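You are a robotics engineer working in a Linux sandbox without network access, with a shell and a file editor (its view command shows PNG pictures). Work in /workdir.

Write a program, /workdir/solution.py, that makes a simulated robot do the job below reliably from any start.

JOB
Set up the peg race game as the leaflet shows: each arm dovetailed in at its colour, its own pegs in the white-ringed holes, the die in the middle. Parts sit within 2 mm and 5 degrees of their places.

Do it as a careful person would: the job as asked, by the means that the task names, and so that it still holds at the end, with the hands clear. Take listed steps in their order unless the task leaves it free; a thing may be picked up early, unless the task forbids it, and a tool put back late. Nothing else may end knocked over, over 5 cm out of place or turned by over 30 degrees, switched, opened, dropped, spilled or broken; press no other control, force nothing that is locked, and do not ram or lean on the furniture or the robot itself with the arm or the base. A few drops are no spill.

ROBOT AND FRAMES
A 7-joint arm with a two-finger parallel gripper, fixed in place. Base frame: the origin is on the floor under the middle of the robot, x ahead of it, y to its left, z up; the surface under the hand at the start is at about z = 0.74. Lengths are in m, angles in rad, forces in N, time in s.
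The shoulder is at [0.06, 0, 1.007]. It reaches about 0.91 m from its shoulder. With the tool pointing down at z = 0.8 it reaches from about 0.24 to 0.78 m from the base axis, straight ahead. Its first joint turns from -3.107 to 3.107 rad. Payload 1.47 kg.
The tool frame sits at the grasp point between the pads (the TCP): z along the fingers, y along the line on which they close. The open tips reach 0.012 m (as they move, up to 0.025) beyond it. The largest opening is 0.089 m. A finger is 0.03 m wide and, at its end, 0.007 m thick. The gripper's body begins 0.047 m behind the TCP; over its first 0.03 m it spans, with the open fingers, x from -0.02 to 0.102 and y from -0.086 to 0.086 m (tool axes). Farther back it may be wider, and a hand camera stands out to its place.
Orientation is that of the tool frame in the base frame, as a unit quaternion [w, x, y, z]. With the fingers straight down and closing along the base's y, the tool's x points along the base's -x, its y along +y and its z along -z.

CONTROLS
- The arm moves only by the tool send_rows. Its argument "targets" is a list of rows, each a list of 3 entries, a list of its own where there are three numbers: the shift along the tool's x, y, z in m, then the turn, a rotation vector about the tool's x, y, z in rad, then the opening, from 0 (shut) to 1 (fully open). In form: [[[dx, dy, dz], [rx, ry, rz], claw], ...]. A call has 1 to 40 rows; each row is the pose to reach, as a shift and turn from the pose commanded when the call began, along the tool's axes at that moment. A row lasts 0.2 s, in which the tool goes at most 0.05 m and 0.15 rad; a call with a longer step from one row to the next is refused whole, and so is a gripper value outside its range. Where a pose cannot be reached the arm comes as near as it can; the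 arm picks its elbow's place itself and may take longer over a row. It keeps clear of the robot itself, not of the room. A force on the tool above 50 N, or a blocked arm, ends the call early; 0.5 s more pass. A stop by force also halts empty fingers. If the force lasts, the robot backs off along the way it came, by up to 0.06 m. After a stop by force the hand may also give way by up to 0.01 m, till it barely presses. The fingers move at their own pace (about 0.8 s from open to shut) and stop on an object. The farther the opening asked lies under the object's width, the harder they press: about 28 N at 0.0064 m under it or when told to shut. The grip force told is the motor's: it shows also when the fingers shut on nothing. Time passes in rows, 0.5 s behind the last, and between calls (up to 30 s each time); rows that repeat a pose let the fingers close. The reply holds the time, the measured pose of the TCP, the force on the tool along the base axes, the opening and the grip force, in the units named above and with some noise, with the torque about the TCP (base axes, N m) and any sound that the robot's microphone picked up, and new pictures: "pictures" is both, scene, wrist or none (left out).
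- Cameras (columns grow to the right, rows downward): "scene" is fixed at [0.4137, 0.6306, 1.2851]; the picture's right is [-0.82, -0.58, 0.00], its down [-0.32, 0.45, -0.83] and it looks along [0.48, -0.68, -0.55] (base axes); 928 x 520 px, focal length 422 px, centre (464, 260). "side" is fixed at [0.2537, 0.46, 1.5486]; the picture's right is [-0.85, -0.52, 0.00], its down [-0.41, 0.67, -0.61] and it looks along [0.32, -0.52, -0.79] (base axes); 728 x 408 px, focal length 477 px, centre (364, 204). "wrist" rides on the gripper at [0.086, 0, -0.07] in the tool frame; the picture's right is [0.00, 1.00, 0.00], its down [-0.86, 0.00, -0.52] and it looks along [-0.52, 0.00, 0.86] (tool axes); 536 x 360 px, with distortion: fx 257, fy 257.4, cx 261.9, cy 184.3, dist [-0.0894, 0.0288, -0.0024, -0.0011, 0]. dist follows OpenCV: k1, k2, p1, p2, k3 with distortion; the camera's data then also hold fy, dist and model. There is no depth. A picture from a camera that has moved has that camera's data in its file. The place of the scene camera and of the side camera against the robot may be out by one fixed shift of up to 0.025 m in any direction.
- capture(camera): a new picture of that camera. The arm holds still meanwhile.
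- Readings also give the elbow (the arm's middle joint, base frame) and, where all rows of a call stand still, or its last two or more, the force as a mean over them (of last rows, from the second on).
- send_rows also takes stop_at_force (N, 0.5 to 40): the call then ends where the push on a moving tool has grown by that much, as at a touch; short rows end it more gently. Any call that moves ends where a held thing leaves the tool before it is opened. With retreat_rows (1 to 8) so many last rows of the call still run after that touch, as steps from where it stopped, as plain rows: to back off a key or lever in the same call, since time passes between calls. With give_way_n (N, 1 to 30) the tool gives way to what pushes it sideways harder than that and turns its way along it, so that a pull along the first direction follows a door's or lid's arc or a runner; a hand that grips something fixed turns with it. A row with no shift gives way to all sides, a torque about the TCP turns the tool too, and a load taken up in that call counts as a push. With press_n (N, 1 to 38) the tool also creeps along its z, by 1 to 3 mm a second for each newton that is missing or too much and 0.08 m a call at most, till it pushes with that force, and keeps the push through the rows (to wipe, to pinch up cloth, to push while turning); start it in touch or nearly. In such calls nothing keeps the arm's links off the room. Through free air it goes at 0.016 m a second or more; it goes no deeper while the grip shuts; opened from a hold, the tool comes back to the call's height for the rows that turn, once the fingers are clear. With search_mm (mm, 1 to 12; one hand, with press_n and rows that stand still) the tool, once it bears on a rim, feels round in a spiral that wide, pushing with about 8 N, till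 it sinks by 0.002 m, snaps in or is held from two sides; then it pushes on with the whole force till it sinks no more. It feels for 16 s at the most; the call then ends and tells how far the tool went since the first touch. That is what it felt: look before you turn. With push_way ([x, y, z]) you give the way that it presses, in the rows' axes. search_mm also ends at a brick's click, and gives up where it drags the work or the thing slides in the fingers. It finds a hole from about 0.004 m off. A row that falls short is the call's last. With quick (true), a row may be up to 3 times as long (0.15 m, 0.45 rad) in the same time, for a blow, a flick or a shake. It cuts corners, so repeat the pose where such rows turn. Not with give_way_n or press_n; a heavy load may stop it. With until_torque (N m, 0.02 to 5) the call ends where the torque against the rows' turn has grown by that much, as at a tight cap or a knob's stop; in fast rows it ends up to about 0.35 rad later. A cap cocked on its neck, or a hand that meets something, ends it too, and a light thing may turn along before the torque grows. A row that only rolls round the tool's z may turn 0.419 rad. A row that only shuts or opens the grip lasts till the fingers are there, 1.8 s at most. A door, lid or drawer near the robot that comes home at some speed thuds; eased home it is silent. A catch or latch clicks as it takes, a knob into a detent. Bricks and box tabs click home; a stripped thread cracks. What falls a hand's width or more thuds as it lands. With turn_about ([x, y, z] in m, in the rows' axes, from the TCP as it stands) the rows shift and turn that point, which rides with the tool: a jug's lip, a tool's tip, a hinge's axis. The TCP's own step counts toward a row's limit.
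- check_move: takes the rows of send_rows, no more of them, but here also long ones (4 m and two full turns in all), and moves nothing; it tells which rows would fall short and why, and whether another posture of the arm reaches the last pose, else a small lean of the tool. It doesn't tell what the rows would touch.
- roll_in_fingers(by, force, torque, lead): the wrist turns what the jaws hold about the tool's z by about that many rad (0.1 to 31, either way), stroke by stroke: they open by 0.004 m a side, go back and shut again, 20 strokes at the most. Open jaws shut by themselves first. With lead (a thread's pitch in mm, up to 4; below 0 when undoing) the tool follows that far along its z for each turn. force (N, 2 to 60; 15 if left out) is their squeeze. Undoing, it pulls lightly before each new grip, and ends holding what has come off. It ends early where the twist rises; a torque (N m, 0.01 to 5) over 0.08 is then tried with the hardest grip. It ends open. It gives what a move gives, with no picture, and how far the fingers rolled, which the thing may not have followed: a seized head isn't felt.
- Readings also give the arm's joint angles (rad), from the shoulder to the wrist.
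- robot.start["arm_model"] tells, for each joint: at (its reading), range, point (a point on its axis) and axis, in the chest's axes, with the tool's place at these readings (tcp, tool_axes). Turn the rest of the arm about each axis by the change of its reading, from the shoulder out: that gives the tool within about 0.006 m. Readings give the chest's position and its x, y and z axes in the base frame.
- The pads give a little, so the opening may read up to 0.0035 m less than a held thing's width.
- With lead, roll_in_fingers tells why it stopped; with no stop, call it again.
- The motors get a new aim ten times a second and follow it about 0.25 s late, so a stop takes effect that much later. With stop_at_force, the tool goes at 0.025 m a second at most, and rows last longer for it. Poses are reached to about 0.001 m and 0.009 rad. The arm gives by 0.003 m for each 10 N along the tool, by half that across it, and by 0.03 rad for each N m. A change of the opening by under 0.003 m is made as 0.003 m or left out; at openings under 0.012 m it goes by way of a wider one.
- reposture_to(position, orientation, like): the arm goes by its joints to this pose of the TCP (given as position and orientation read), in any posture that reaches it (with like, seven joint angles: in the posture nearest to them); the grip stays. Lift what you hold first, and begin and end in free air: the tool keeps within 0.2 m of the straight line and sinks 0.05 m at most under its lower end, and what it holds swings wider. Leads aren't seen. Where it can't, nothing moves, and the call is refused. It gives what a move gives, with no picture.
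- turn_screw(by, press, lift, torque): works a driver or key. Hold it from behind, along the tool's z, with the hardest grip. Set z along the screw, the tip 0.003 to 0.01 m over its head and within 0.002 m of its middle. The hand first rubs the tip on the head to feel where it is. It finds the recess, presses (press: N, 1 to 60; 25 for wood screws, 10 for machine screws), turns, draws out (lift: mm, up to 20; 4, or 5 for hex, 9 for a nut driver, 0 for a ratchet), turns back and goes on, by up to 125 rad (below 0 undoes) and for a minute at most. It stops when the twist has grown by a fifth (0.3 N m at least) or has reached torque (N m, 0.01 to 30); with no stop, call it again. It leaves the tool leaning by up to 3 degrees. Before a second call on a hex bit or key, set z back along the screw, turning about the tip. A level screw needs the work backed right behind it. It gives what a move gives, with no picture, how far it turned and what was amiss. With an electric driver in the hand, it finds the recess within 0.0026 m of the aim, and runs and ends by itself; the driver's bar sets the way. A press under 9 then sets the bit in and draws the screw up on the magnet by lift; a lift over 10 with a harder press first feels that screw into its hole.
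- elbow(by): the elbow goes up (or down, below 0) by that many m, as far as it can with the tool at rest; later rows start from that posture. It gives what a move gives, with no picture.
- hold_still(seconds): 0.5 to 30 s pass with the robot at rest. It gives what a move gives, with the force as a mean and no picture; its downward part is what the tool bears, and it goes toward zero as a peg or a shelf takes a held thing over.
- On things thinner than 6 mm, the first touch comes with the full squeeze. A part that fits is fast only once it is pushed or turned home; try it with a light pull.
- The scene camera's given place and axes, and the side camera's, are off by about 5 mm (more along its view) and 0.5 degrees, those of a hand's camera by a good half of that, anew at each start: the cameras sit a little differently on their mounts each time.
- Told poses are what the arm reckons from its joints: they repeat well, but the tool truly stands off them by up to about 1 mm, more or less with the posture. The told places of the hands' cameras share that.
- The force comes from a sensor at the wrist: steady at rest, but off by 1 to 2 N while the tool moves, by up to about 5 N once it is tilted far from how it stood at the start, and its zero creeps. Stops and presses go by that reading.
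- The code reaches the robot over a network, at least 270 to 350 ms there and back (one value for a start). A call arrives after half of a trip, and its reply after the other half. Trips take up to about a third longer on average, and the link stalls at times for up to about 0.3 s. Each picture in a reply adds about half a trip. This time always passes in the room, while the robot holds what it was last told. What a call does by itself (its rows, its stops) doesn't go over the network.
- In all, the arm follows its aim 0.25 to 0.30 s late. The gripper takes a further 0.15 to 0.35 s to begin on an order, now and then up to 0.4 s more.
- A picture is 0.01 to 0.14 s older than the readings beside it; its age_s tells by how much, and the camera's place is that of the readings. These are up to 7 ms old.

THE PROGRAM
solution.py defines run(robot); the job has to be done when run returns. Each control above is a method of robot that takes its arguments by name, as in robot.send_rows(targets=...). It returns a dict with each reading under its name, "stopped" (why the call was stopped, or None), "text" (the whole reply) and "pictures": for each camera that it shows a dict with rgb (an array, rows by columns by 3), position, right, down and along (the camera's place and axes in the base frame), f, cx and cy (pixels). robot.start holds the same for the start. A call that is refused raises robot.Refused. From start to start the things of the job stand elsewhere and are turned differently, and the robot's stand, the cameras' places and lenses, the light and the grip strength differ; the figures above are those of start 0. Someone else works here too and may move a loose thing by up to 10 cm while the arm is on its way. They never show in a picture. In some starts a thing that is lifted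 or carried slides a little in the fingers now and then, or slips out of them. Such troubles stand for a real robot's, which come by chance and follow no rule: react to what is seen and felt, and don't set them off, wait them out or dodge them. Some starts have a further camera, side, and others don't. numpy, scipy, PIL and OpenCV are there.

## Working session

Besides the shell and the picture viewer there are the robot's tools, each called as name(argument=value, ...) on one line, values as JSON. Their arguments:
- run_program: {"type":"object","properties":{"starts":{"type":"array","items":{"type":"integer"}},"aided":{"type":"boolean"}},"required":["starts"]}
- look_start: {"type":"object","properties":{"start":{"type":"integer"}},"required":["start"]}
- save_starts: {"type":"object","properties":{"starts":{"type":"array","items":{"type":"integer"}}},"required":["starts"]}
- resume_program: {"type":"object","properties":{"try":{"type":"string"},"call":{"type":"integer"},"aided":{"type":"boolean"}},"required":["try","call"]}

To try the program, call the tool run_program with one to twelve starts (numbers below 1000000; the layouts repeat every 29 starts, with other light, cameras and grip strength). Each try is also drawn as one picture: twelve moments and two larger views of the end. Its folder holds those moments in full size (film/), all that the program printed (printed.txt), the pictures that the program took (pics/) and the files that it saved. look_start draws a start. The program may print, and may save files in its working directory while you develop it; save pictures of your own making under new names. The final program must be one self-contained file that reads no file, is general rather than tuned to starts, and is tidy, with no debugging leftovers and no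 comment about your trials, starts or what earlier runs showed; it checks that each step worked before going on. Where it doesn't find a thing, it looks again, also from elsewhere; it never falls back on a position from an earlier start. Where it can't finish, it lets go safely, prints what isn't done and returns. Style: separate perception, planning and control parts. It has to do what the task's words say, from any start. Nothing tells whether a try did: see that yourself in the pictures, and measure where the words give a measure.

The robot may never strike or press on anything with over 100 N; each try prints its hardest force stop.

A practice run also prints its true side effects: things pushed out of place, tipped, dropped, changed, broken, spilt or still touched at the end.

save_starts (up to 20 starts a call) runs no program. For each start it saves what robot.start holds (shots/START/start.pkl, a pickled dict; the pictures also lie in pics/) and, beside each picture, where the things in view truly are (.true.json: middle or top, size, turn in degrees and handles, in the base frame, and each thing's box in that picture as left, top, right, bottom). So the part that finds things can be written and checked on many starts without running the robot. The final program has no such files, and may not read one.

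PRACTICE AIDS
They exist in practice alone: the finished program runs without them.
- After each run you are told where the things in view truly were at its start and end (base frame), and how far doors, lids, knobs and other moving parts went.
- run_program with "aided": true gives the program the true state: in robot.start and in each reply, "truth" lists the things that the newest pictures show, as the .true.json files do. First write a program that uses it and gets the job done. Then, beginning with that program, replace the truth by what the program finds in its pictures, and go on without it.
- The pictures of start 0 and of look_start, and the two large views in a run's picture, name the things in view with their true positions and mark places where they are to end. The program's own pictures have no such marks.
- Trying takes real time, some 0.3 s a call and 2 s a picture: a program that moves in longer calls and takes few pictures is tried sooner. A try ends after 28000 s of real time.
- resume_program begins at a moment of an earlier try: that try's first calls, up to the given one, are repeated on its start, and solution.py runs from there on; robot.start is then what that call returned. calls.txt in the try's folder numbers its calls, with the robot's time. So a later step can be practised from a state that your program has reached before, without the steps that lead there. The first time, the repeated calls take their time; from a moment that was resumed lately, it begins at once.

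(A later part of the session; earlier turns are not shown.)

```bash
cd /workdir && wc -l src/*.py && cat src/10_model.py src/20_view.py
```

```text
   311 src/10_model.py
   321 src/20_view.py
   305 src/30_find.py
   205 src/35_scene.py
   148 src/37_close.py
   308 src/40_plan.py
   144 src/50_control.py
   455 src/60_task.py
  2197 total
"""Sets up the peg race game: hub, four dovetailed arms, eight pegs and the die.

The file has five parts: models (shapes of the parts and of the hand), perception
(hand camera -> poses), planning (where to build, how to grip), control (arm
motion) and the task (the leaflet's steps, each one checked before the next).
"""
from collections import Counter
from contextlib import suppress
from dataclasses import dataclass, replace
from functools import cached_property, lru_cache, partial

import cv2
import numpy as np
from scipy.optimize import least_squares
from scipy.spatial.transform import Rotation

# =============================================================================
# Models
# =============================================================================

TABLE = 0.74
THICK = 0.018                       # of hub, arms and peg blocks
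TOP = TABLE + THICK
UP = np.array([0.0, 0.0, 1.0])
COLOURS = ("green", "blue", "red", "yellow")    # anticlockwise round the hub
STEPS = ("arm", "peg", "die")       # what goes into the game, in the leaflet's order


def wrap(angle):
    return (angle + np.pi) % (2 * np.pi) - np.pi


def unit(v):
    return v / np.maximum(np.linalg.norm(v, axis=-1, keepdims=True), 1e-12)


def turn(rotvec):
    return Rotation.from_rotvec(rotvec).as_matrix()


def turn_z(angle):
    c, s = np.cos(angle), np.sin(angle)
    return np.array([[c, -s, 0.0], [s, c, 0.0], [0.0, 0.0, 1.0]])


def heading(v):
    return float(np.arctan2(v[1], v[0]))


def toward(angle):
    return np.array([np.cos(angle), np.sin(angle), 0.0])


def grid(xs, ys, zs=(0.0,)):
    return np.stack(np.meshgrid(xs, ys, zs, indexing="ij"), -1).reshape(-1, 3)


def span(low, high, step):
    return np.linspace(low, high, int(np.ceil(abs(high - low) / step - 1e-9)) + 1)


def circle(radius, count, centre=(0.0, 0.0, 0.0)):
    angles = np.arange(count) * 2 * np.pi / count
    return np.c_[radius * np.cos(angles), radius * np.sin(angles), 0 * angles] + centre


def outline(corners, step):
    """Points along a closed polygon."""
    corners = np.asarray(corners, float)
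    sides = zip(corners, np.roll(corners, -1, 0))
    return np.vstack([np.linspace(a, b, max(1, round(np.linalg.norm(b - a) / step)), endpoint=False)
                      for a, b in sides])


class Frame:
    """A rigid pose. frame(points) maps the frame's own points to its parent."""

    def __init__(self, p=(0.0, 0.0, 0.0), R=np.eye(3)):
        self.p, self.R = np.array(p, float), np.array(R, float)

    @classmethod
    def flat(cls, x, y, z, yaw):
        return cls((x, y, z), turn_z(yaw))

    def __call__(self, points):
        return np.asarray(points, float) @ self.R.T + self.p

    def __matmul__(self, other):
        return Frame(self(other.p), self.R @ other.R)

    def local(self, points):
        return (np.asarray(points, float) - self.p) @ self.R

    @property
    def inverse(self):
        return Frame(-self.p @ self.R, self.R.T)

    @property
    def yaw(self):
        return heading(self.R[:, 0])

    @property
    def tilt(self):
        return float(np.arccos(np.clip(self.R[2, 2], -1, 1)))

    def moved(self, twist):
        """Shifted, and turned about its own origin, along the parent's axes."""
        return Frame(self.p + twist[:3], turn(twist[3:]) @ self.R)

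    def gap(self, other):
        """Distance and angle to another pose."""
        return (float(np.linalg.norm(self.p - other.p)),
                float(Rotation.from_matrix(self.R.T @ other.R).magnitude()))


# Hub: origin in the middle of its top, x toward the green socket.
HUB_HALF = 0.045
SOCKET_NECK = 0.0115                # half width at the mouth
MARK_NEAR, MARK_FAR, MARK_FLARE = 0.0126, 0.0284, 0.553

# Arm: origin on its top where the dovetail begins, x toward the ringed end.
ARM_LENGTH, ARM_HALF = 0.088, 0.026
TAIL = np.array([[0, 0.011, 0], [-0.016, 0.016, 0], [-0.016, -0.016, 0], [0, -0.011, 0]])
HOLES = grid(0.013 + 0.021 * np.arange(4), (-0.0165, 0.0, 0.0165))
RINGED = (9, 11)
HOLE_RADIUS, RING_RADIUS = 0.004, 0.0092
JOINT_GAP = 0.0002

# Peg: origin at the end of its stem, z toward the head. Rows are height, radius.
PEG_LENGTH, STEM_LENGTH, STEM_RADIUS, HEAD_RADIUS = 0.038, 0.013, 0.0038, 0.0075
HEAD_PROFILE = np.array([[0.013, 0.0070], [0.021, 0.0072], [0.030, 0.0073], [0.033, 0.0067],
                         [0.0355, 0.0052], [0.0372, 0.0030], [0.038, 0.0005]])
HEAD_MIDDLE = np.array([0.0, 0.0, 0.026])
LYING_PITCH = np.radians(93)         # the head tapers, so a lying peg holds its stem up a little

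DIE_HALF = 0.0095                   # origin in the middle of its top
POCKET_DEPTH = 0.008
BLOCK_HALF = (0.075, 0.0225)        # origin in the middle of its top
BLOCK_HOLES = grid((-0.054, -0.018, 0.018, 0.054), (0.0,))

# Leaflet: origin in the middle of its foot, x toward the wall behind it.
LEAFLET_HALF, LEAFLET_LEAN, LEAFLET_HEIGHT, LEAFLET_DEPTH = 0.21, 0.14, 0.268, 0.2
LEAFLET_FACE = np.array([[0, -LEAFLET_HALF, 0], [0, LEAFLET_HALF, 0], [LEAFLET_LEAN, LEAFLET_HALF, LEAFLET_HEIGHT],
                         [LEAFLET_LEAN, -LEAFLET_HALF, LEAFLET_HEIGHT]])
LEAFLET_FRONT = unit(np.array([-LEAFLET_HEIGHT, 0, LEAFLET_LEAN]))
WALL_BEHIND = 0.245


def ringed_place(index):
    """Place of a peg in its arm's frame."""
    return Frame(HOLES[index] - STEM_LENGTH * UP)


def socket(colour):
    """Place of an arm in the hub's frame."""
    angle = COLOURS.index(colour) * np.pi / 2
    return Frame(toward(angle) * (HUB_HALF + JOINT_GAP), turn_z(angle))


def prism(xs, ys, height):
    return grid(xs, ys, (0.0, -height))


HEAD_POINTS = np.vstack([circle(r, 32, (0, 0, h)) for h, r in HEAD_PROFILE])
STEM_POINTS = np.vstack([circle(STEM_RADIUS, 24, (0, 0, h)) for h in (0.0, STEM_LENGTH)])
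HULLS = {
    "hub": prism((-HUB_HALF, HUB_HALF), (-HUB_HALF, HUB_HALF), THICK),
    "arm": np.vstack([prism((0, ARM_LENGTH), (-ARM_HALF, ARM_HALF), THICK), TAIL, TAIL - THICK * UP]),
    "peg": np.vstack([HEAD_POINTS[::4], STEM_POINTS[::3]]),
    "die": prism((-DIE_HALF, DIE_HALF), (-DIE_HALF, DIE_HALF), 2 * DIE_HALF),
    "block": prism((-BLOCK_HALF[0], BLOCK_HALF[0]), (-BLOCK_HALF[1], BLOCK_HALF[1]), THICK),
    "leaflet": np.vstack([LEAFLET_FACE, grid((LEAFLET_DEPTH,), (-LEAFLET_HALF, LEAFLET_HALF))]),
}


@dataclass(eq=False)
class Thing:
    kind: str
    pose: Frame
    colour: str = None
    score: float = 0.0              # how well the pictures bear it out
    home: bool = False              # in its place in the game

    @property
    def name(self):
        return f"{self.colour} {self.kind}" if self.colour else self.kind

    @property
    def hull(self):
        return self.pose(HULLS[self.kind])

    @property
    def middle(self):
        if self.kind == "peg":
            return self.pose(HEAD_MIDDLE)
        return self.pose((ARM_LENGTH / 2, 0, 0)) if self.kind == "arm" else self.pose.p

    @property
    def lying(self):
        return self.kind == "peg" and self.pose.tilt > 0.7

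    @property
    def propped(self):
        """A hub or arm that rests on another thing."""
        return self.kind in ("hub", "arm") and self.hull[:, 2].max() > TOP + 0.004

    @property
    def flattened(self):
        """Its pose with the tilt taken out."""
        return self.pose if self.kind == "peg" else Frame.flat(*self.pose.p, self.pose.yaw)


def lying_peg(head, direction, floor=TABLE):
    """Pose of a peg on its side, from its head's middle and the heading from stem to head."""
    R = turn_z(direction) @ turn((0, LYING_PITCH, 0))
    return Frame(np.array([head[0], head[1], floor + HEAD_RADIUS - 0.0002]) - R @ HEAD_MIDDLE, R)


# The hand, in the tool frame.
FULL_OPEN = 0.0887
FINGER_HALF = 0.015
CAMERA_AT = np.array([0.0863, 0.0, -0.0703])


def swing(opening):
    """The fingers ride on four-bar linkages; this is the angle of the links from the tool's axis."""
    return np.arcsin((opening / 2 - 0.0093) / 0.0547)


def finger_tip(opening):
    """How far the finger tips reach beyond the TCP."""
    return float(0.0547 * np.cos(swing(opening)) - 0.030)


def finger_boxes(opening):
    """Rows of low and high corners: pad, rib, knuckle and links of either finger."""
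    tip, y = finger_tip(opening), opening / 2
    right = np.array([
        [[-FINGER_HALF, y, tip - 0.045], [FINGER_HALF, y + 0.007, tip]],
        [[-0.009, y, tip - 0.045], [0.009, y + 0.013, tip - 0.010]],
        [[-0.016, y + 0.002, tip - 0.060], [0.016, y + 0.020, tip - 0.038]],
        [[-0.016, 0.008, tip - 0.075], [0.016, y + 0.036, tip - 0.054]]])
    left = right.copy()
    left[:, :, 1] = -right[:, ::-1, 1]
    return np.concatenate([right, left])


def body_boxes(opening):
    """The linkages' elbows, the gripper's nose, the camera with its bracket, the body and the last wrist link."""
    wide, front = 0.035 + 0.057 * np.sin(swing(opening) + 0.48), 0.057 * np.cos(swing(opening) + 0.48) - 0.091
    return np.array([
        [[-0.014, -wide, -0.100], [0.014, wide, front]],
        [[-0.020, -0.052, -0.100], [0.020, 0.052, -0.047]],
        [[0.020, -0.030, -0.110], [0.102, 0.030, -0.047]],
        [[0.020, -0.030, -0.160], [0.112, 0.030, -0.065]],
        [[-0.040, -0.056, -0.160], [0.040, 0.056, -0.070]],
        [[-0.048, -0.048, -0.300], [0.048, 0.048, -0.160]]])


def box_corners(box):
    return grid(box[:, 0], box[:, 1], box[:, 2])


@dataclass(frozen=True, eq=False)
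class Stance:
    """A pose of the tool with the fingers closing on a level line.

    side is the heading of the camera's side of the hand. It is not wrapped, so that it
    also tells how the wrist is wound. lean tips the fingers toward that heading.
    """
    p: np.ndarray
    side: float
    lean: float = 0.0

    @classmethod
    def near(cls, frame, side=None):
        """The stance nearest to a pose, wound like the given side, or else as little as may be."""
        side = heading(frame.p) if side is None else side
        return cls(frame.p, side + wrap(heading(frame.R[:, 1]) + np.pi / 2 - side),
                   float(np.arctan2(frame.R[2, 0], -frame.R[2, 2])))

    @property
    def winding(self):
        return self.side - heading(self.p)

    @cached_property
    def R(self):
        return turn_z(self.side) @ turn((0, -self.lean, 0)) @ np.diag([1.0, -1.0, -1.0])

    @property
    def frame(self):
        return Frame(self.p, self.R)

    def shifted(self, by):
        return replace(self, p=self.p + by)

    def raised(self, by):
        return self.shifted(by * UP)

    def at_height(self, z):
        return self.raised(z - self.p[2])

    def blend(self, other, share):
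        return Stance(self.p + share * (other.p - self.p), self.side + share * (other.side - self.side),
                      self.lean + share * (other.lean - self.lean))


def stance_with(point, in_tool, side, lean):
    """The stance that puts a point of the tool frame on a point of the room, wrist unwound."""
    p = point - Stance(point, side, lean).R @ np.asarray(in_tool, float)
    return Stance(p, heading(p) + wrap(side - heading(p)), lean)


# =============================================================================
# Perception: one picture
# =============================================================================

OTHER, BARE, WOOD, BROWN, WHITE, DARK, HIDDEN = range(7)
LABEL = {colour: HIDDEN + 1 + k for k, colour in enumerate(COLOURS)}
# Mixes of table-relative R, G, B that are high on a paint and near zero on greys and on the table.
PAINT = {"green": (-1, 1, 0), "blue": (-0.5, -0.5, 1), "red": (1, -1, 0), "yellow": (0, 1, -1)}
BRIGHTEST = {"green": (0, 1, 0), "blue": (0, 0, 1), "red": (1, 0, 0), "yellow": (0.5, 0.5, 0)}
DIMMEST = {"green": (1, 0, 0), "blue": (1, 0, 0), "red": (0, 1, 0), "yellow": (0, 0, 1)}


def disc(radius):
    return cv2.getStructuringElement(cv2.MORPH_ELLIPSE, (2 * radius + 1, 2 * radius + 1))


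def blobs(mask, least):
    """Area, middle and pixel mask of each connected patch."""
    count, index, stats, middles = cv2.connectedComponentsWithStats(mask.astype(np.uint8), connectivity=4)
    return [(stats[k, 4], middles[k], index == k) for k in range(1, count) if stats[k, 4] >= least]


class Camera:
    """What is learnt about the hand camera during a run."""

    def __init__(self):
        self.mount = np.zeros(6)    # true against told pose, in the camera's own axes
        self.calibrated = False
        self.table_tint = None


class View:
    """A picture of the hand camera with its geometry and a label for each pixel."""

    def __init__(self, reply, camera):
        picture = reply["pictures"]["wrist"]
        self.camera = camera
        self.rgb = np.asarray(picture["rgb"], np.float32)
        self.height, self.width = self.rgb.shape[:2]
        self.focal = np.array([picture["f"], picture.get("fy", picture["f"])])
        self.centre = np.array([picture["cx"], picture["cy"]])
        self.distortion = np.array(picture.get("dist", np.zeros(5)), float)
        self.opening = reply["opening"]
        axes = Rotation.from_matrix(np.c_[picture["right"], picture["down"], picture["along"]]).as_matrix()
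        w, x, y, z = reply["orientation"]
        self.tool = Frame(reply["position"], Rotation.from_quat([x, y, z, w]).as_matrix())
        self.told = Frame(self.tool(CAMERA_AT), axes)
        self.pose = self.mounted(camera.mount)
        boxes = [*finger_boxes(self.opening), *body_boxes(self.opening)[:2]]
        self.hidden = self.cover([self.tool(box_corners(box)) for box in boxes], 4)
        self.screen = None
        self._label()

    def mounted(self, mount):
        return self.told @ Frame(mount[:3], turn(mount[3:]))

    def project(self, points, pose=None):
        """Pixels of points of the room; those far outside the lens's field end up off the picture."""
        q = (pose or self.pose).local(points)
        depth = np.maximum(q[..., 2], 0.5 * np.hypot(q[..., 0], q[..., 1]) + 1e-9)
        x, y = q[..., 0] / depth, q[..., 1] / depth
        k1, k2, p1, p2, k3 = self.distortion
        r2 = x * x + y * y
        gain = 1 + r2 * (k1 + r2 * (k2 + r2 * k3))
        return np.stack([x * gain + 2 * p1 * x * y + p2 * (r2 + 2 * x * x),
                         y * gain + p1 * (r2 + 2 * y * y) + 2 * p2 * x * y], -1) * self.focal + self.centre

    def ray(self, pixels):
        pixels = np.asarray(pixels, float)
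        matrix = np.array([[self.focal[0], 0, self.centre[0]], [0, self.focal[1], self.centre[1]], [0, 0, 1]])
        flat = cv2.undistortPointsIter(pixels.reshape(-1, 1, 2), matrix, self.distortion, None, None,
                                       (cv2.TERM_CRITERIA_COUNT, 20, 0)).reshape(-1, 2)
        return unit(np.c_[flat, np.ones(len(flat))] @ self.pose.R.T).reshape(pixels.shape[:-1] + (3,))

    def on_plane(self, pixels, z):
        ray = self.ray(pixels)
        return self.pose.p + ray * ((z - self.pose.p[2]) / np.minimum(ray[..., 2], -1e-3))[..., None]

    def scale(self, point):
        """Pixels per metre at a point."""
        return self.focal[0] / max(self.pose.local(point)[2], 0.03)

    def cover(self, hulls, margin=0):
        """Mask of the pixels that convex bodies take up."""
        mask = np.zeros((self.height, self.width), np.uint8)
        for hull in hulls:
            edges = np.vstack([hull, (hull + np.roll(hull, 1, 0)) / 2])
            front = edges[self.pose.local(edges)[:, 2] > 0.005]
            if len(front) >= 3:
                cv2.fillConvexPoly(mask, cv2.convexHull(np.round(self.project(front)).astype(np.int32)), 1)
        return (cv2.dilate(mask, disc(margin)) if margin else mask).astype(bool)

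    def read(self, image, pixels, outside):
        """Nearest-pixel lookup."""
        u, v = np.round(pixels[..., 0]).astype(int), np.round(pixels[..., 1]).astype(int)
        inside = (u >= 1) & (v >= 1) & (u < self.width - 1) & (v < self.height - 1)
        return np.where(inside, image[np.clip(v, 0, self.height - 1), np.clip(u, 0, self.width - 1)], outside)

    def hide(self, hull):
        """Leaves out the pixels of something that is in the way."""
        self.hidden = self.hidden | self.cover([hull], 3)
        self.labels = np.where(self.hidden, HIDDEN, self.labels).astype(np.uint8)

    def screen_by(self, leaflet):
        """From now on, what lies behind the leaflet's face counts as hidden."""
        self.screen = leaflet and (self.cover([leaflet.hull], 2), leaflet.pose)

    def labels_at(self, points):
        pixels = self.project(points)
        labels = self.read(self.labels, pixels, HIDDEN)
        if self.screen:
            mask, pose = self.screen
            behind = pose.local(points) @ LEAFLET_FRONT < 0
            labels = np.where(behind & self.read(mask, pixels, False), HIDDEN, labels)
        return labels

    def sees(self, points):
        return float(np.mean(self.labels_at(points) != HIDDEN))

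    def share(self, points, *labels):
        """Of the points in sight, the share that has one of the labels; and the share in sight."""
        found = self.labels_at(points)
        seen = found != HIDDEN
        return float(np.isin(found, labels).sum() / max(seen.sum(), 1)), float(seen.mean())

    def _table_colour(self, tint, light):
        """The commonest tint among the brighter pixels, near the one seen before."""
        usable = ~self.hidden & (light > np.log(35))
        tint, light = tint[usable][::5], light[usable][::5]
        known = self.camera.table_tint
        guess, reach = (np.array([0.13, -0.29]), 0.2) if known is None else (known, 0.08)
        for width in (reach, 0.08, 0.05, 0.04, 0.04):
            near = np.linalg.norm(tint - guess, axis=1) < width
            if near.sum() < 100:
                return guess, np.median(light)
            guess = np.median(tint[near], 0)
        return guess, np.median(light[near])

    def _label(self):
        soft = np.log(cv2.GaussianBlur(self.rgb, (0, 0), 0.7) + 6)
        tint = soft[..., (0, 2)] - soft[..., 1:2]
        light = np.log(np.exp(soft).mean(-1))
        self.tint, level = self._table_colour(tint, light)
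        u, v = (tint - self.tint).transpose(2, 0, 1)
        light = light - level
        table = np.exp([self.tint[0], 0, self.tint[1]])
        self.relative = (self.rgb / (np.exp(level) * table / table.mean())).astype(np.float32)
        labels = np.full(light.shape, OTHER, np.uint8)
        labels[(u > 0.05) & (u < 0.4) & (v < -0.1) & (light > -0.9)] = WOOD
        labels[(u > 0.16) & (u < 0.6) & (v > -0.45) & (v < 0.12) & (light < -0.45)] = BROWN
        labels[(np.abs(u) < 0.09) & (np.abs(v) < 0.12) & (u - v < 0.15) & (light > -1.1)] = BARE
        labels[(v > 0.13) & (v < 0.5) & (u < 0.05) & (u > -0.3) & (light > -0.25)] = WHITE
        labels[light < -1.45] = DARK
        lit = light > -1.9
        labels[lit & (u < -0.35) & (v < 0.25)] = LABEL["green"]
        labels[lit & (v > 0.62) & (u < 0.1)] = LABEL["blue"]
        labels[lit & (u > 0.68) & (v > -0.45)] = LABEL["red"]
        labels[lit & (v < np.minimum(-0.52, -0.46 - 1.2 * u)) & (u > -0.15) & (u < 0.45) & (light > -1.0)] = LABEL["yellow"]
        labels[self.hidden] = HIDDEN
        self.labels, self.light = labels, light

    def edges(self, mix, pixels, normals, reach):
        """Finds the steepest fall of a colour mix along each normal: its offset and its step."""
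        offsets = np.linspace(-reach - 1, reach + 1, int(8 * (reach + 1)) + 1)
        spots = (pixels[:, None] + normals[:, None] * offsets[:, None]).astype(np.float32)
        along = (normals[:, None, ::-1] * (0.6, -0.6)).astype(np.float32)
        image = self.relative @ np.asarray(mix, np.float32)
        profile = sum(cv2.remap(image, spots + k * along, None, cv2.INTER_CUBIC,
                                borderMode=cv2.BORDER_REPLICATE) for k in (-1, 0, 1)) / 3
        fall = np.clip(profile[:, :-4] - profile[:, 4:], 0, None)
        offsets = offsets[2:-2]
        peak = (fall * (1 - 0.25 * (offsets / offsets[-1]) ** 2)).argmax(1)
        step = fall[np.arange(len(fall)), peak]
        weight = np.clip(fall - 0.55 * step[:, None], 0, None) * (np.abs(offsets - offsets[peak, None]) < 2.2)
        return (weight * offsets).sum(1) / np.maximum(weight.sum(1), 1e-9), step


# =============================================================================
# Perception: fitting a part's edges to pictures
# =============================================================================

@dataclass
class Matches:
    """Model points, the picture's normals there, and the pixels at which their edges were found."""
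    view: View
    points: np.ndarray
    normals: np.ndarray
    pixels: np.ndarray

    def errors(self, pose, camera_pose=None):
        return ((self.view.project(pose(self.points), camera_pose) - self.pixels) * self.normals).sum(1)


def match_edges(view, pose, points, outward, mix, reach, least):
    """Searches along the normals of model edges. Returns normals, pixels and which are usable."""
    pixels = view.project(pose(points))
    along = view.project(pose(points + 1e-4 * np.cross(UP, outward))) - pixels
    normals = unit(along[:, ::-1] * (1, -1))
    normals *= np.sign(((view.project(pose(points + 1e-4 * outward)) - pixels) * normals).sum(1))[:, None]
    offset, step = view.edges(mix, pixels, normals, reach)
    usable = (step > least) & ~view.read(view.hidden, pixels, True)
    return normals, pixels + normals * offset[:, None], usable


def gather(view, parts):
    points, normals, pixels = (np.vstack(column) for column in zip(*parts))
    return Matches(view, points, normals, pixels)


def arm_matches(view, thing, reach):
    """Rims of the holes and of the white rings. A rim counts only if most of it shows."""
    ring = circle(1.0, 16)
    reach = max(1.0, min(reach, 0.0035) * view.scale(thing.middle))
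    parts = []
    for ringed in (False, True):
        centres = HOLES[[k for k in range(len(HOLES)) if (k in RINGED) == ringed]]
        points = (centres[:, None] + ring * (RING_RADIUS if ringed else HOLE_RADIUS)).reshape(-1, 3)
        mix = DIMMEST[thing.colour] if ringed else -np.array(BRIGHTEST[thing.colour])
        normals, pixels, usable = match_edges(view, thing.pose, points, np.tile(ring, (len(centres), 1)),
                                              mix, reach, 0.06)
        usable = usable.reshape(len(centres), -1)
        usable = (usable & np.roll(usable, len(ring) // 2, 1) & (usable.mean(1, keepdims=True) > 0.7)).ravel()
        parts.append((points[usable], normals[usable], pixels[usable]))
    return gather(view, parts)


def hub_matches(view, thing, reach):
    """The flanks and the inner edge of each colour mark."""
    radii = np.linspace(MARK_NEAR + 0.002, MARK_FAR - 0.003, 12)
    points = np.vstack([np.c_[radii, sign * MARK_FLARE * radii, 0 * radii] for sign in (1, -1)]
                       + [grid((MARK_NEAR,), np.linspace(-0.005, 0.005, 8))])
    outward = unit(np.repeat([[-MARK_FLARE, 1, 0], [-MARK_FLARE, -1, 0], [-1, 0, 0]], (12, 12, 8), 0))
    reach = max(1.0, reach * view.scale(thing.middle))
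    parts = []
    for colour in COLOURS:
        R = socket(colour).R
        normals, pixels, usable = match_edges(view, thing.pose, points @ R.T, outward @ R.T,
                                              PAINT[colour], reach, 0.05)
        parts.append(((points @ R.T)[usable], normals[usable], pixels[usable]))
    return gather(view, parts)


def silhouette(view, pose, points, spacing=1.5):
    """Model points along the outline of a convex body, their pixels and the outward normals."""
    pixels = view.project(pose(points))
    order = cv2.convexHull(pixels.astype(np.float32), returnPoints=False).ravel()
    order = np.append(order, order[0])
    length = np.r_[0, np.cumsum(np.linalg.norm(np.diff(pixels[order], axis=0), axis=1))]
    stops = np.linspace(0, length[-1], int(np.clip(length[-1] / spacing, 16, 120)), endpoint=False)
    rim = np.stack([np.interp(stops, length, points[order, k]) for k in range(3)], 1)
    pixels = view.project(pose(rim))
    normals = unit((np.roll(pixels, -1, 0) - np.roll(pixels, 1, 0))[:, ::-1] * (1, -1))
    return rim, pixels, normals * np.sign(((pixels - pixels.mean(0)) * normals).sum(1))[:, None]


def outline_matches(view, thing, points, mix, reach, least):
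    rim, pixels, normals = silhouette(view, thing.pose, points)
    offset, step = view.edges(mix, pixels, normals, max(1.0, reach * view.scale(thing.middle)))
    usable = (step > least) & ~view.read(view.hidden, pixels, True)
    return Matches(view, rim[usable], normals[usable], (pixels + normals * offset[:, None])[usable])


def peg_matches(view, thing, reach):
    return outline_matches(view, thing, HEAD_POINTS, PAINT[thing.colour], reach, 0.04)


def die_matches(view, thing, reach):
    return outline_matches(view, thing, HULLS["die"], (-0.7, 0, 1), reach, 0.03)


def leaflet_matches(view, thing, reach):
    return outline_matches(view, thing, LEAFLET_FACE, (-0.3, 0, 1), reach, 0.12)


MATCHERS = {"arm": arm_matches, "hub": hub_matches, "peg": peg_matches, "die": die_matches, "leaflet": leaflet_matches}
SLIDE = np.eye(6)[[0, 1]]           # freedoms of a fit, as twists along the room's axes
FLAT = np.eye(6)[[0, 1, 5]]
FREE = np.eye(6)


@dataclass
class Fit:
    pose: Frame
    count: int                      # edge points that agree with the pose
    share: float                    # their share among all that were found
    matches: list


def fit(thing, views, freedoms, reaches=(0.003, 0.002, 0.001, 0.0007), sway=0.05):
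    """Moves a part's pose along the given twists until its edges lie on those in the pictures.

    sway is the turn to be expected, which steadies freedoms that barely show.
    Blur makes a bright patch look larger, so all outlines may also swell alike by a few pixels' tenths.
    """
    pose, pivot = thing.pose, thing.pose.local(thing.middle)
    total = np.zeros(len(freedoms) + 1)
    stiffness = np.diag(1 / np.square([*(freedoms @ np.repeat((0.05, sway), 3)), 1.5]))

    def moved(base, amounts):
        return Frame(base(pivot), base.R).moved(amounts @ freedoms) @ Frame(-pivot)

    def misfit(candidate):
        return np.concatenate([m.errors(candidate) for m in found]) + total[-1]

    for reach in reaches:
        found = [MATCHERS[thing.kind](view, replace(thing, pose=pose), reach) for view in views]
        found = [m for m in found if len(m.points) >= 6]
        if not found:
            return Fit(pose, 0, 0.0, [])
        for _ in range(4):
            errors = misfit(pose)
            slopes = [(misfit(moved(pose, 1e-5 * e)) - errors) / 1e-5 for e in np.eye(len(freedoms))]
            slopes = np.stack(slopes + [np.ones(len(errors))], 1)
            weights = 1 / (1 + (errors / max(0.4, 1.5 * np.median(np.abs(errors)))) ** 2)
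            step = -np.linalg.solve(slopes.T @ (slopes * weights[:, None]) + stiffness,
                                    slopes.T @ (errors * weights) + stiffness @ total)
            pose, total = moved(pose, step[:-1]), total + step
    agree = np.abs(misfit(pose)) < 0.9
    return Fit(pose, int(agree.sum()), float(agree.mean()), found)
```

```bash
cd /workdir && cat src/30_find.py
```

```text
# =============================================================================
# Perception: finding the parts in a set of pictures
# =============================================================================

PAINTS = tuple(LABEL.values())
ANY = (OTHER, BARE, WOOD, BROWN, WHITE, DARK) + PAINTS


def other_than(*labels):
    return tuple(label for label in ANY if label not in labels)


def border(xs, ys, step, z=0.0):
    return outline([(xs[0], ys[0], z), (xs[1], ys[0], z), (xs[1], ys[1], z), (xs[0], ys[1], z)], step)


def pattern(kind, colour=None):
    """Groups of model points, each with the labels that they should show and its weight."""
    if kind == "arm":
        paint = LABEL[colour]
        body = np.vstack([grid((0.004, 0.024, 0.044, 0.064), (-0.022, -0.008, 0.008, 0.022)),
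                          grid((0.084,), (-0.003, 0.003))])
        rings = np.vstack([circle(0.0066, 6, HOLES[k]) for k in RINGED])
        return [(body, (paint,), 3), (grid((-0.005, -0.011), (-0.008, 0, 0.008)), (WOOD, OTHER, BARE), 1),
                (rings, (WHITE, OTHER), 1),
                (border((-0.006, ARM_LENGTH + 0.007), (-0.033, 0.033), 0.016), other_than(paint), 2)]
    if kind == "hub":
        mark = np.array([[0.016, 0, 0], [0.024, 0.007, 0], [0.024, -0.007, 0], [0.022, 0, 0]])
        lobe = np.array([[0.024, 0.024, 0], [0.040, 0.040, 0], [0.040, 0.022, 0], [0.022, 0.040, 0]])
        return ([(mark @ socket(c).R.T, (LABEL[c],), 1) for c in COLOURS]
                + [(np.vstack([lobe @ socket(c).R.T for c in COLOURS]), (BROWN, DARK, OTHER), 2)])
    if kind == "block":
        x, y = BLOCK_HALF
        return [(border((0.003 - x, x - 0.003), (0.003 - y, y - 0.003), 0.012), (WOOD, LABEL["yellow"]), 2),
                (grid(np.linspace(-0.036, 0.036, 3), (-0.008, 0.008)), (WOOD, LABEL["yellow"]), 1),
                (BLOCK_HOLES, other_than(WOOD, BARE), 1.5),
                (border((-x - 0.004, x + 0.004), (-y - 0.004, y + 0.004), 0.012), other_than(WOOD), 1.5)]
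    across = np.linspace(-LEAFLET_HALF + 0.008, LEAFLET_HALF - 0.008, 11)
    slope = np.array([LEAFLET_LEAN / LEAFLET_HEIGHT, 0, 1])
    face = np.vstack([grid((0,), across) + h * slope for h in (0.006, 0.03, 0.08)])
    edges = np.vstack([grid((0,), across[[0, -1]]) + h * slope for h in (0.006, 0.02, 0.04, 0.07, 0.1)])
    beside = grid((0.0, 0.02), [s * (LEAFLET_HALF + d) for s in (-1, 1) for d in (0.008, 0.03)])
    return [(face, (WHITE,) + PAINTS, 2), (edges, (WHITE, OTHER), 1),
            (grid((-0.005, -0.025), across), (BARE, WOOD), 2), (beside, (BARE, WOOD), 1)]


def likeness(groups, places, yaws, views):
    """How well the pictures show the pattern at each of the places and yaws, from 0 to 1."""
    c, s = np.cos(yaws)[:, None], np.sin(yaws)[:, None]
    total = 0
    for points, labels, weight in groups:
        x, y, z = points.T
        placed = places[:, None] + np.stack([c * x - s * y, s * x + c * y, 0 * c + z], -1)
        found = np.concatenate([view.labels_at(placed) for view in views], 1)
        total += weight * np.isin(found, labels).sum(1) / np.maximum((found != HIDDEN).sum(1), 0.7 * len(points))
    return total / sum(weight for _, _, weight in groups)


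def search(kind, colour, guesses, step, turn_step, views):
    """The likeliest of the guesses (rows of x, y, z, yaw), bettered on ever finer grids."""
    groups = pattern(kind, colour)
    for _ in range(4):
        scores = likeness(groups, guesses[:, :3], guesses[:, 3], views)
        best = guesses[scores.argmax()]
        step, turn_step = step / 2, turn_step / 2
        around = grid(*[(0, -1, 1, -2, 2)] * 3) * (step, step, turn_step)
        guesses = best + np.insert(around, 2, 0, 1)
    return Thing(kind, Frame.flat(*best), colour, float(scores.max()))


def seeing(views, point):
    """The views that have a point near and in sight."""
    return [view for view in views if np.linalg.norm(view.pose.p - point) < 0.62
            and view.sees(point + grid((-0.02, 0, 0.02), (-0.02, 0, 0.02))) > 0.3]


def patches(views, labels, least, most, z):
    """Middles of the patches with these labels whose area, laid at a height, is within bounds."""
    spots = []
    for view in views:
        mask = cv2.morphologyEx(np.isin(view.labels, labels).astype(np.uint8), cv2.MORPH_CLOSE, disc(1))
        for area, pixel, _ in blobs(mask, 20):
            spot = view.on_plane(pixel, z)
            if least < area / view.scale(spot) ** 2 < most and view.sees(spot) and np.hypot(*spot[:2]) < 1.0:
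                spots.append(spot)
    return spots


def distinct(items, place, apart):
    """Drops each item that lies near an earlier one."""
    kept = []
    for item in items:
        if all(np.linalg.norm((place(item) - place(other))[:2]) > apart for other in kept):
            kept.append(item)
    return kept


def find_flat(kind, colour, spots, views):
    """Hubs, arms or blocks about the spots, the likeliest first."""
    found = []
    for spot in distinct(spots, lambda p: p, 0.012):
        near = seeing(views, spot)
        if near:
            guesses = np.insert(grid(span(-0.016, 0.016, 0.008), span(-0.016, 0.016, 0.008),
                                     np.arange(28) * np.pi / 14), 2, 0, 1) + (*spot, 0)
            if kind == "arm":
                guesses[:, :2] -= ARM_LENGTH / 2 * np.c_[np.cos(guesses[:, 3]), np.sin(guesses[:, 3])]
            found.append(search(kind, colour, guesses, 0.008, np.pi / 14, near))
    found = sorted((thing for thing in found if thing.score > 0.68), key=lambda thing: -thing.score)
    return distinct(found, lambda thing: thing.middle, 0.04)


def find_fitting(kind, colour, spots, views):
    """The likeliest hub or arm whose edges bear it out."""
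    for thing in find_flat(kind, colour, spots, views):
        fits = [fit(thing, [view], FLAT, (0.0035, 0.0035, 0.002, 0.0015)) for view in seeing(views, thing.middle)]
        best = max(fits, key=lambda result: result.count * result.share ** 2, default=None)
        if best and best.count >= 50 and best.share > 0.75:
            return replace(thing, pose=level(replace(thing, pose=best.pose), best.matches[0].view, views))
    return None


def level(thing, view, views):
    """Pose of a hub or arm in all the views: flat on the table unless it clearly rests on something."""
    near = seeing(views, thing.middle)
    flat = fit(thing, near, FLAT)
    if flat.share < 0.7 and len(near) > 1 and view.camera.calibrated:
        ray = view.pose.p - thing.middle
        lifted = [replace(thing, pose=thing.pose.moved(np.r_[ray * rise / ray[2], 0, 0, 0]))
                  for rise in (0.003, 0.007, 0.011, 0.015, 0.019)]
        free = max((fit(guess, near, FREE, (0.0035, 0.0035, 0.002, 0.001), sway=0.4) for guess in lifted),
                   key=lambda result: result.count)
        if free.count > 1.4 * flat.count and replace(thing, pose=free.pose).propped:
            return free.pose
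    return flat.pose if flat.share > 0.5 else thing.pose


def find_hub(views):
    marks = [patches(views, (paint,), 1e-4, 8e-4, TOP) for paint in PAINTS]
    spots = [(a + b) / 2 for first, second in ((0, 2), (1, 3)) for a in marks[first] for b in marks[second]
             if 0.03 < np.linalg.norm(a - b) < 0.055]
    return find_fitting("hub", None, spots, views)


def find_arm(colour, views, hub):
    """With its rings covered by pegs an arm looks much the same either way round; at its socket the way is known."""
    arm = find_fitting("arm", colour, patches(views, (LABEL[colour],), 0.002, 0.009, TOP), views)
    if arm and hub:
        joined = replace(arm, pose=hub.pose @ socket(colour))
        if np.linalg.norm(joined.middle - arm.middle) < 0.004:
            arm.pose = fit(joined, seeing(views, joined.middle), FLAT).pose
    return arm


def find_blocks(views):
    return find_flat("block", None, patches(views, (WOOD,), 0.003, 0.013, TOP), views)


def find_leaflet(views):
    """First the line of its foot, then where it ends along that line, then its very edges."""
    far = [view for view in views if np.hypot(*view.pose.p[:2]) > 0.53]
    if not far:
        return None
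    bearings = [heading(view.pose.p) for view in views]
    polar = grid(span(0.64, 0.92, 0.028), span(min(bearings), max(bearings), 0.05), span(-0.48, 0.48, 0.12))
    radius, bearing, skew = polar.T
    guesses = np.c_[radius * np.cos(bearing), radius * np.sin(bearing), 0 * radius + TABLE, bearing + skew]
    pose = search("leaflet", None, guesses, 0.034, 0.12, far).pose
    along = pose(grid((0,), span(-0.2, 0.2, 0.005)))
    leaflet = search("leaflet", None, np.insert(along, 3, pose.yaw, 1), 0.005, 0.02, far)
    if leaflet.score < 0.7:
        return None
    edges = fit(leaflet, seeing(far, leaflet.middle), FLAT, (0.01, 0.007, 0.005, 0.003))
    return replace(leaflet, pose=edges.pose) if edges.count >= 40 else leaflet


def overlap(view, thing, points, labels, ignored):
    """Intersection over union of a small body's outline with the pixels of its labels about it."""
    pixels = view.project(thing.pose(points))
    pad = 0.006 * view.scale(thing.middle)
    low = np.maximum(np.floor(pixels.min(0) - pad), 0).astype(int)
    high = np.minimum(np.ceil(pixels.max(0) + pad) + 1, (view.width, view.height)).astype(int)
    if (high - low).min() < 3:
        return 0, 0
    window = np.s_[low[1]:high[1], low[0]:high[0]]
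    body = np.zeros((high - low)[::-1], np.uint8)
    cv2.fillConvexPoly(body, cv2.convexHull(np.round((pixels - low) * 16).astype(np.int32)), 1, shift=4)
    usable = cv2.dilate(body, disc(int(pad))).astype(bool) & ~ignored[window]
    body, shown = body.astype(bool) & usable, np.isin(view.labels[window], labels) & usable
    return int((body & shown).sum()), int((body | shown).sum())


class Spotter:
    """Finds pegs and the die, given the flat things that they may stand on or be seen against."""

    def __init__(self, views, flats, known=()):
        self.views, self.flats, self.known = views, flats, known
        self.masks = {}

    def ignored(self, view, colour):
        """Pixels that would show this colour (None: white) with no small part there."""
        if (view, colour) not in self.masks:
            hulls = [thing.hull for thing in self.known]
            for flat in self.flats:
                if flat.kind == "arm" and colour is None:
                    hulls += [flat.pose(circle(RING_RADIUS, 8, HOLES[k])) for k in RINGED]
                elif flat.kind == "arm" and flat.colour == colour:
                    hulls.append(flat.pose(HULLS["arm"][:8]))
                elif flat.kind == "hub" and colour:
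                    mark = np.array([[r, s * MARK_FLARE * r, 0] for r in (MARK_NEAR, MARK_FAR) for s in (-1, 1)])
                    hulls.append(flat.pose(mark @ socket(colour).R.T))
            self.masks[view, colour] = view.hidden | view.cover(hulls, 2)
        return self.masks[view, colour]

    def floor(self, point):
        """The flat thing under a point, if any."""
        for flat in self.flats:
            q, hull = flat.pose.local(point)[:2], HULLS[flat.kind][:, :2]
            if (q > hull.min(0)).all() and (q < hull.max(0)).all():
                return flat
        return None

    def score(self, thing):
        """Mean overlap in the views that show enough of the part; a lone view counts for less."""
        points = HEAD_POINTS[::2] if thing.kind == "peg" else HULLS["die"]
        labels = (LABEL[thing.colour],) if thing.kind == "peg" else (WHITE,)
        shares = []
        for view in self.views:
            if np.linalg.norm(view.pose.p - thing.middle) < 0.62 and view.sees(thing.hull) > 0.6:
                both, either = overlap(view, thing, points, labels, self.ignored(view, thing.colour))
                if either > 0.6e-4 * view.scale(thing.middle) ** 2:
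                    shares.append(both / either)
        return sum(shares) / (len(shares) + 0.2 * (len(self.views) > 1) + 1e-9)

    def sightings(self, colour, least, most):
        """Views and pixels of the patches of a colour that have about a part's size."""
        for view in self.views:
            mask = (view.labels == LABEL.get(colour, WHITE)) & ~self.ignored(view, colour)
            for area, pixel, _ in blobs(cv2.morphologyEx(mask.astype(np.uint8), cv2.MORPH_CLOSE, disc(1)), 15):
                spot = view.on_plane(pixel, TABLE + 0.02)
                if least < area / view.scale(spot) ** 2 < most and 0.17 < np.hypot(*spot[:2]) < 1.0:
                    yield view, pixel

    def refine(self, thing, freedoms, reaches=(0.004, 0.003, 0.002, 0.001)):
        result = fit(thing, seeing(self.views, thing.middle), freedoms, reaches)
        fitted = replace(thing, pose=result.pose)
        fitted.score, thing.score = self.score(fitted), self.score(thing)
        return fitted if fitted.score > thing.score - 0.08 else thing

    def stem_shown(self, peg):
        """A lying peg's stem is lighter than the shade on either side of it."""
        points = peg.pose(grid((0,), (-0.006, 0, 0.006), (0.003, 0.005, 0.007, 0.009))).reshape(3, -1, 3)
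        ridges = []
        for view in self.views:
            if view.sees(points) == 1:
                left, middle, right = view.read(view.light, view.project(points), 0).mean(1)
                ridges.append(middle - (left + right + max(left, right)) / 3)
        return np.mean(ridges) if ridges else 0.0

    def by_stem(self, peg, turns):
        """A lying peg turned about its head by the angle that suits its head and stem best."""
        ways = [self.refine(replace(peg, pose=Frame(peg.middle, turn_z(angle)) @ Frame(-peg.middle) @ peg.pose), SLIDE)
                for angle in turns]
        return max(ways, key=lambda way: way.score + 0.3 * self.stem_shown(way))

    def peg_at(self, view, pixel, colour):
        """The likeliest way for a peg to stand or lie that puts its head on a pixel."""
        head = view.on_plane(pixel, TABLE + HEAD_MIDDLE[2])
        if self.floor(head):
            head = view.on_plane(pixel, TOP - STEM_LENGTH + HEAD_MIDDLE[2])
        standing = self.refine(Thing("peg", Frame(head - HEAD_MIDDLE), colour), SLIDE)
        heads = {floor: view.on_plane(pixel, floor + HEAD_RADIUS) for floor in (TABLE, TOP)}
        lying = [(Thing("peg", lying_peg(head, k * np.pi / 4, floor), colour), floor)
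                 for floor, head in heads.items() if bool(self.floor(head)) == (floor == TOP) for k in range(4)]
        best, floor = max(lying, key=lambda pair: self.score(pair[0]), default=(None, None))
        if best is None or self.score(best) < standing.score - 0.3:
            return standing
        direction = heading(best.pose.R[:, 2])
        ways = [self.refine(Thing("peg", lying_peg(best.middle, direction + k * np.pi, floor), colour), FLAT)
                for k in (0, 1)]
        best = max(ways, key=lambda peg: peg.score + self.stem_shown(peg))
        return best if best.score > standing.score + (0.15 if floor == TOP else 0.04) else standing

    def pegs(self, colour):
        found = []
        for view, pixel in self.sightings(colour, 0.7e-4, 9e-4):
            if not any(peg.score > 0.7 and np.linalg.norm(view.project(peg.middle) - pixel)
                       < 0.006 * view.scale(peg.middle) for peg in found):
                found.append(self.peg_at(view, pixel, colour))
        found = sorted((peg for peg in found if peg.score > 0.5), key=lambda peg: -peg.score)
        return distinct(found, lambda peg: peg.middle, 0.013)

    def die(self):
        found = []
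        for view, pixel in self.sightings(None, 1.5e-4, 12e-4):
            floor = TOP if self.floor(view.on_plane(pixel, TOP + DIE_HALF)) else TABLE
            x, y, _ = view.on_plane(pixel, floor + DIE_HALF)
            guesses = [Thing("die", Frame.flat(x, y, floor + 2 * DIE_HALF, k * np.pi / 8)) for k in range(4)]
            best = max(guesses, key=self.score)
            if self.score(best) > 0.3:
                found.append(self.refine(best, FLAT))
        best = max(found, key=lambda die: die.score, default=None)
        return best if best and best.score > 0.5 else None
```

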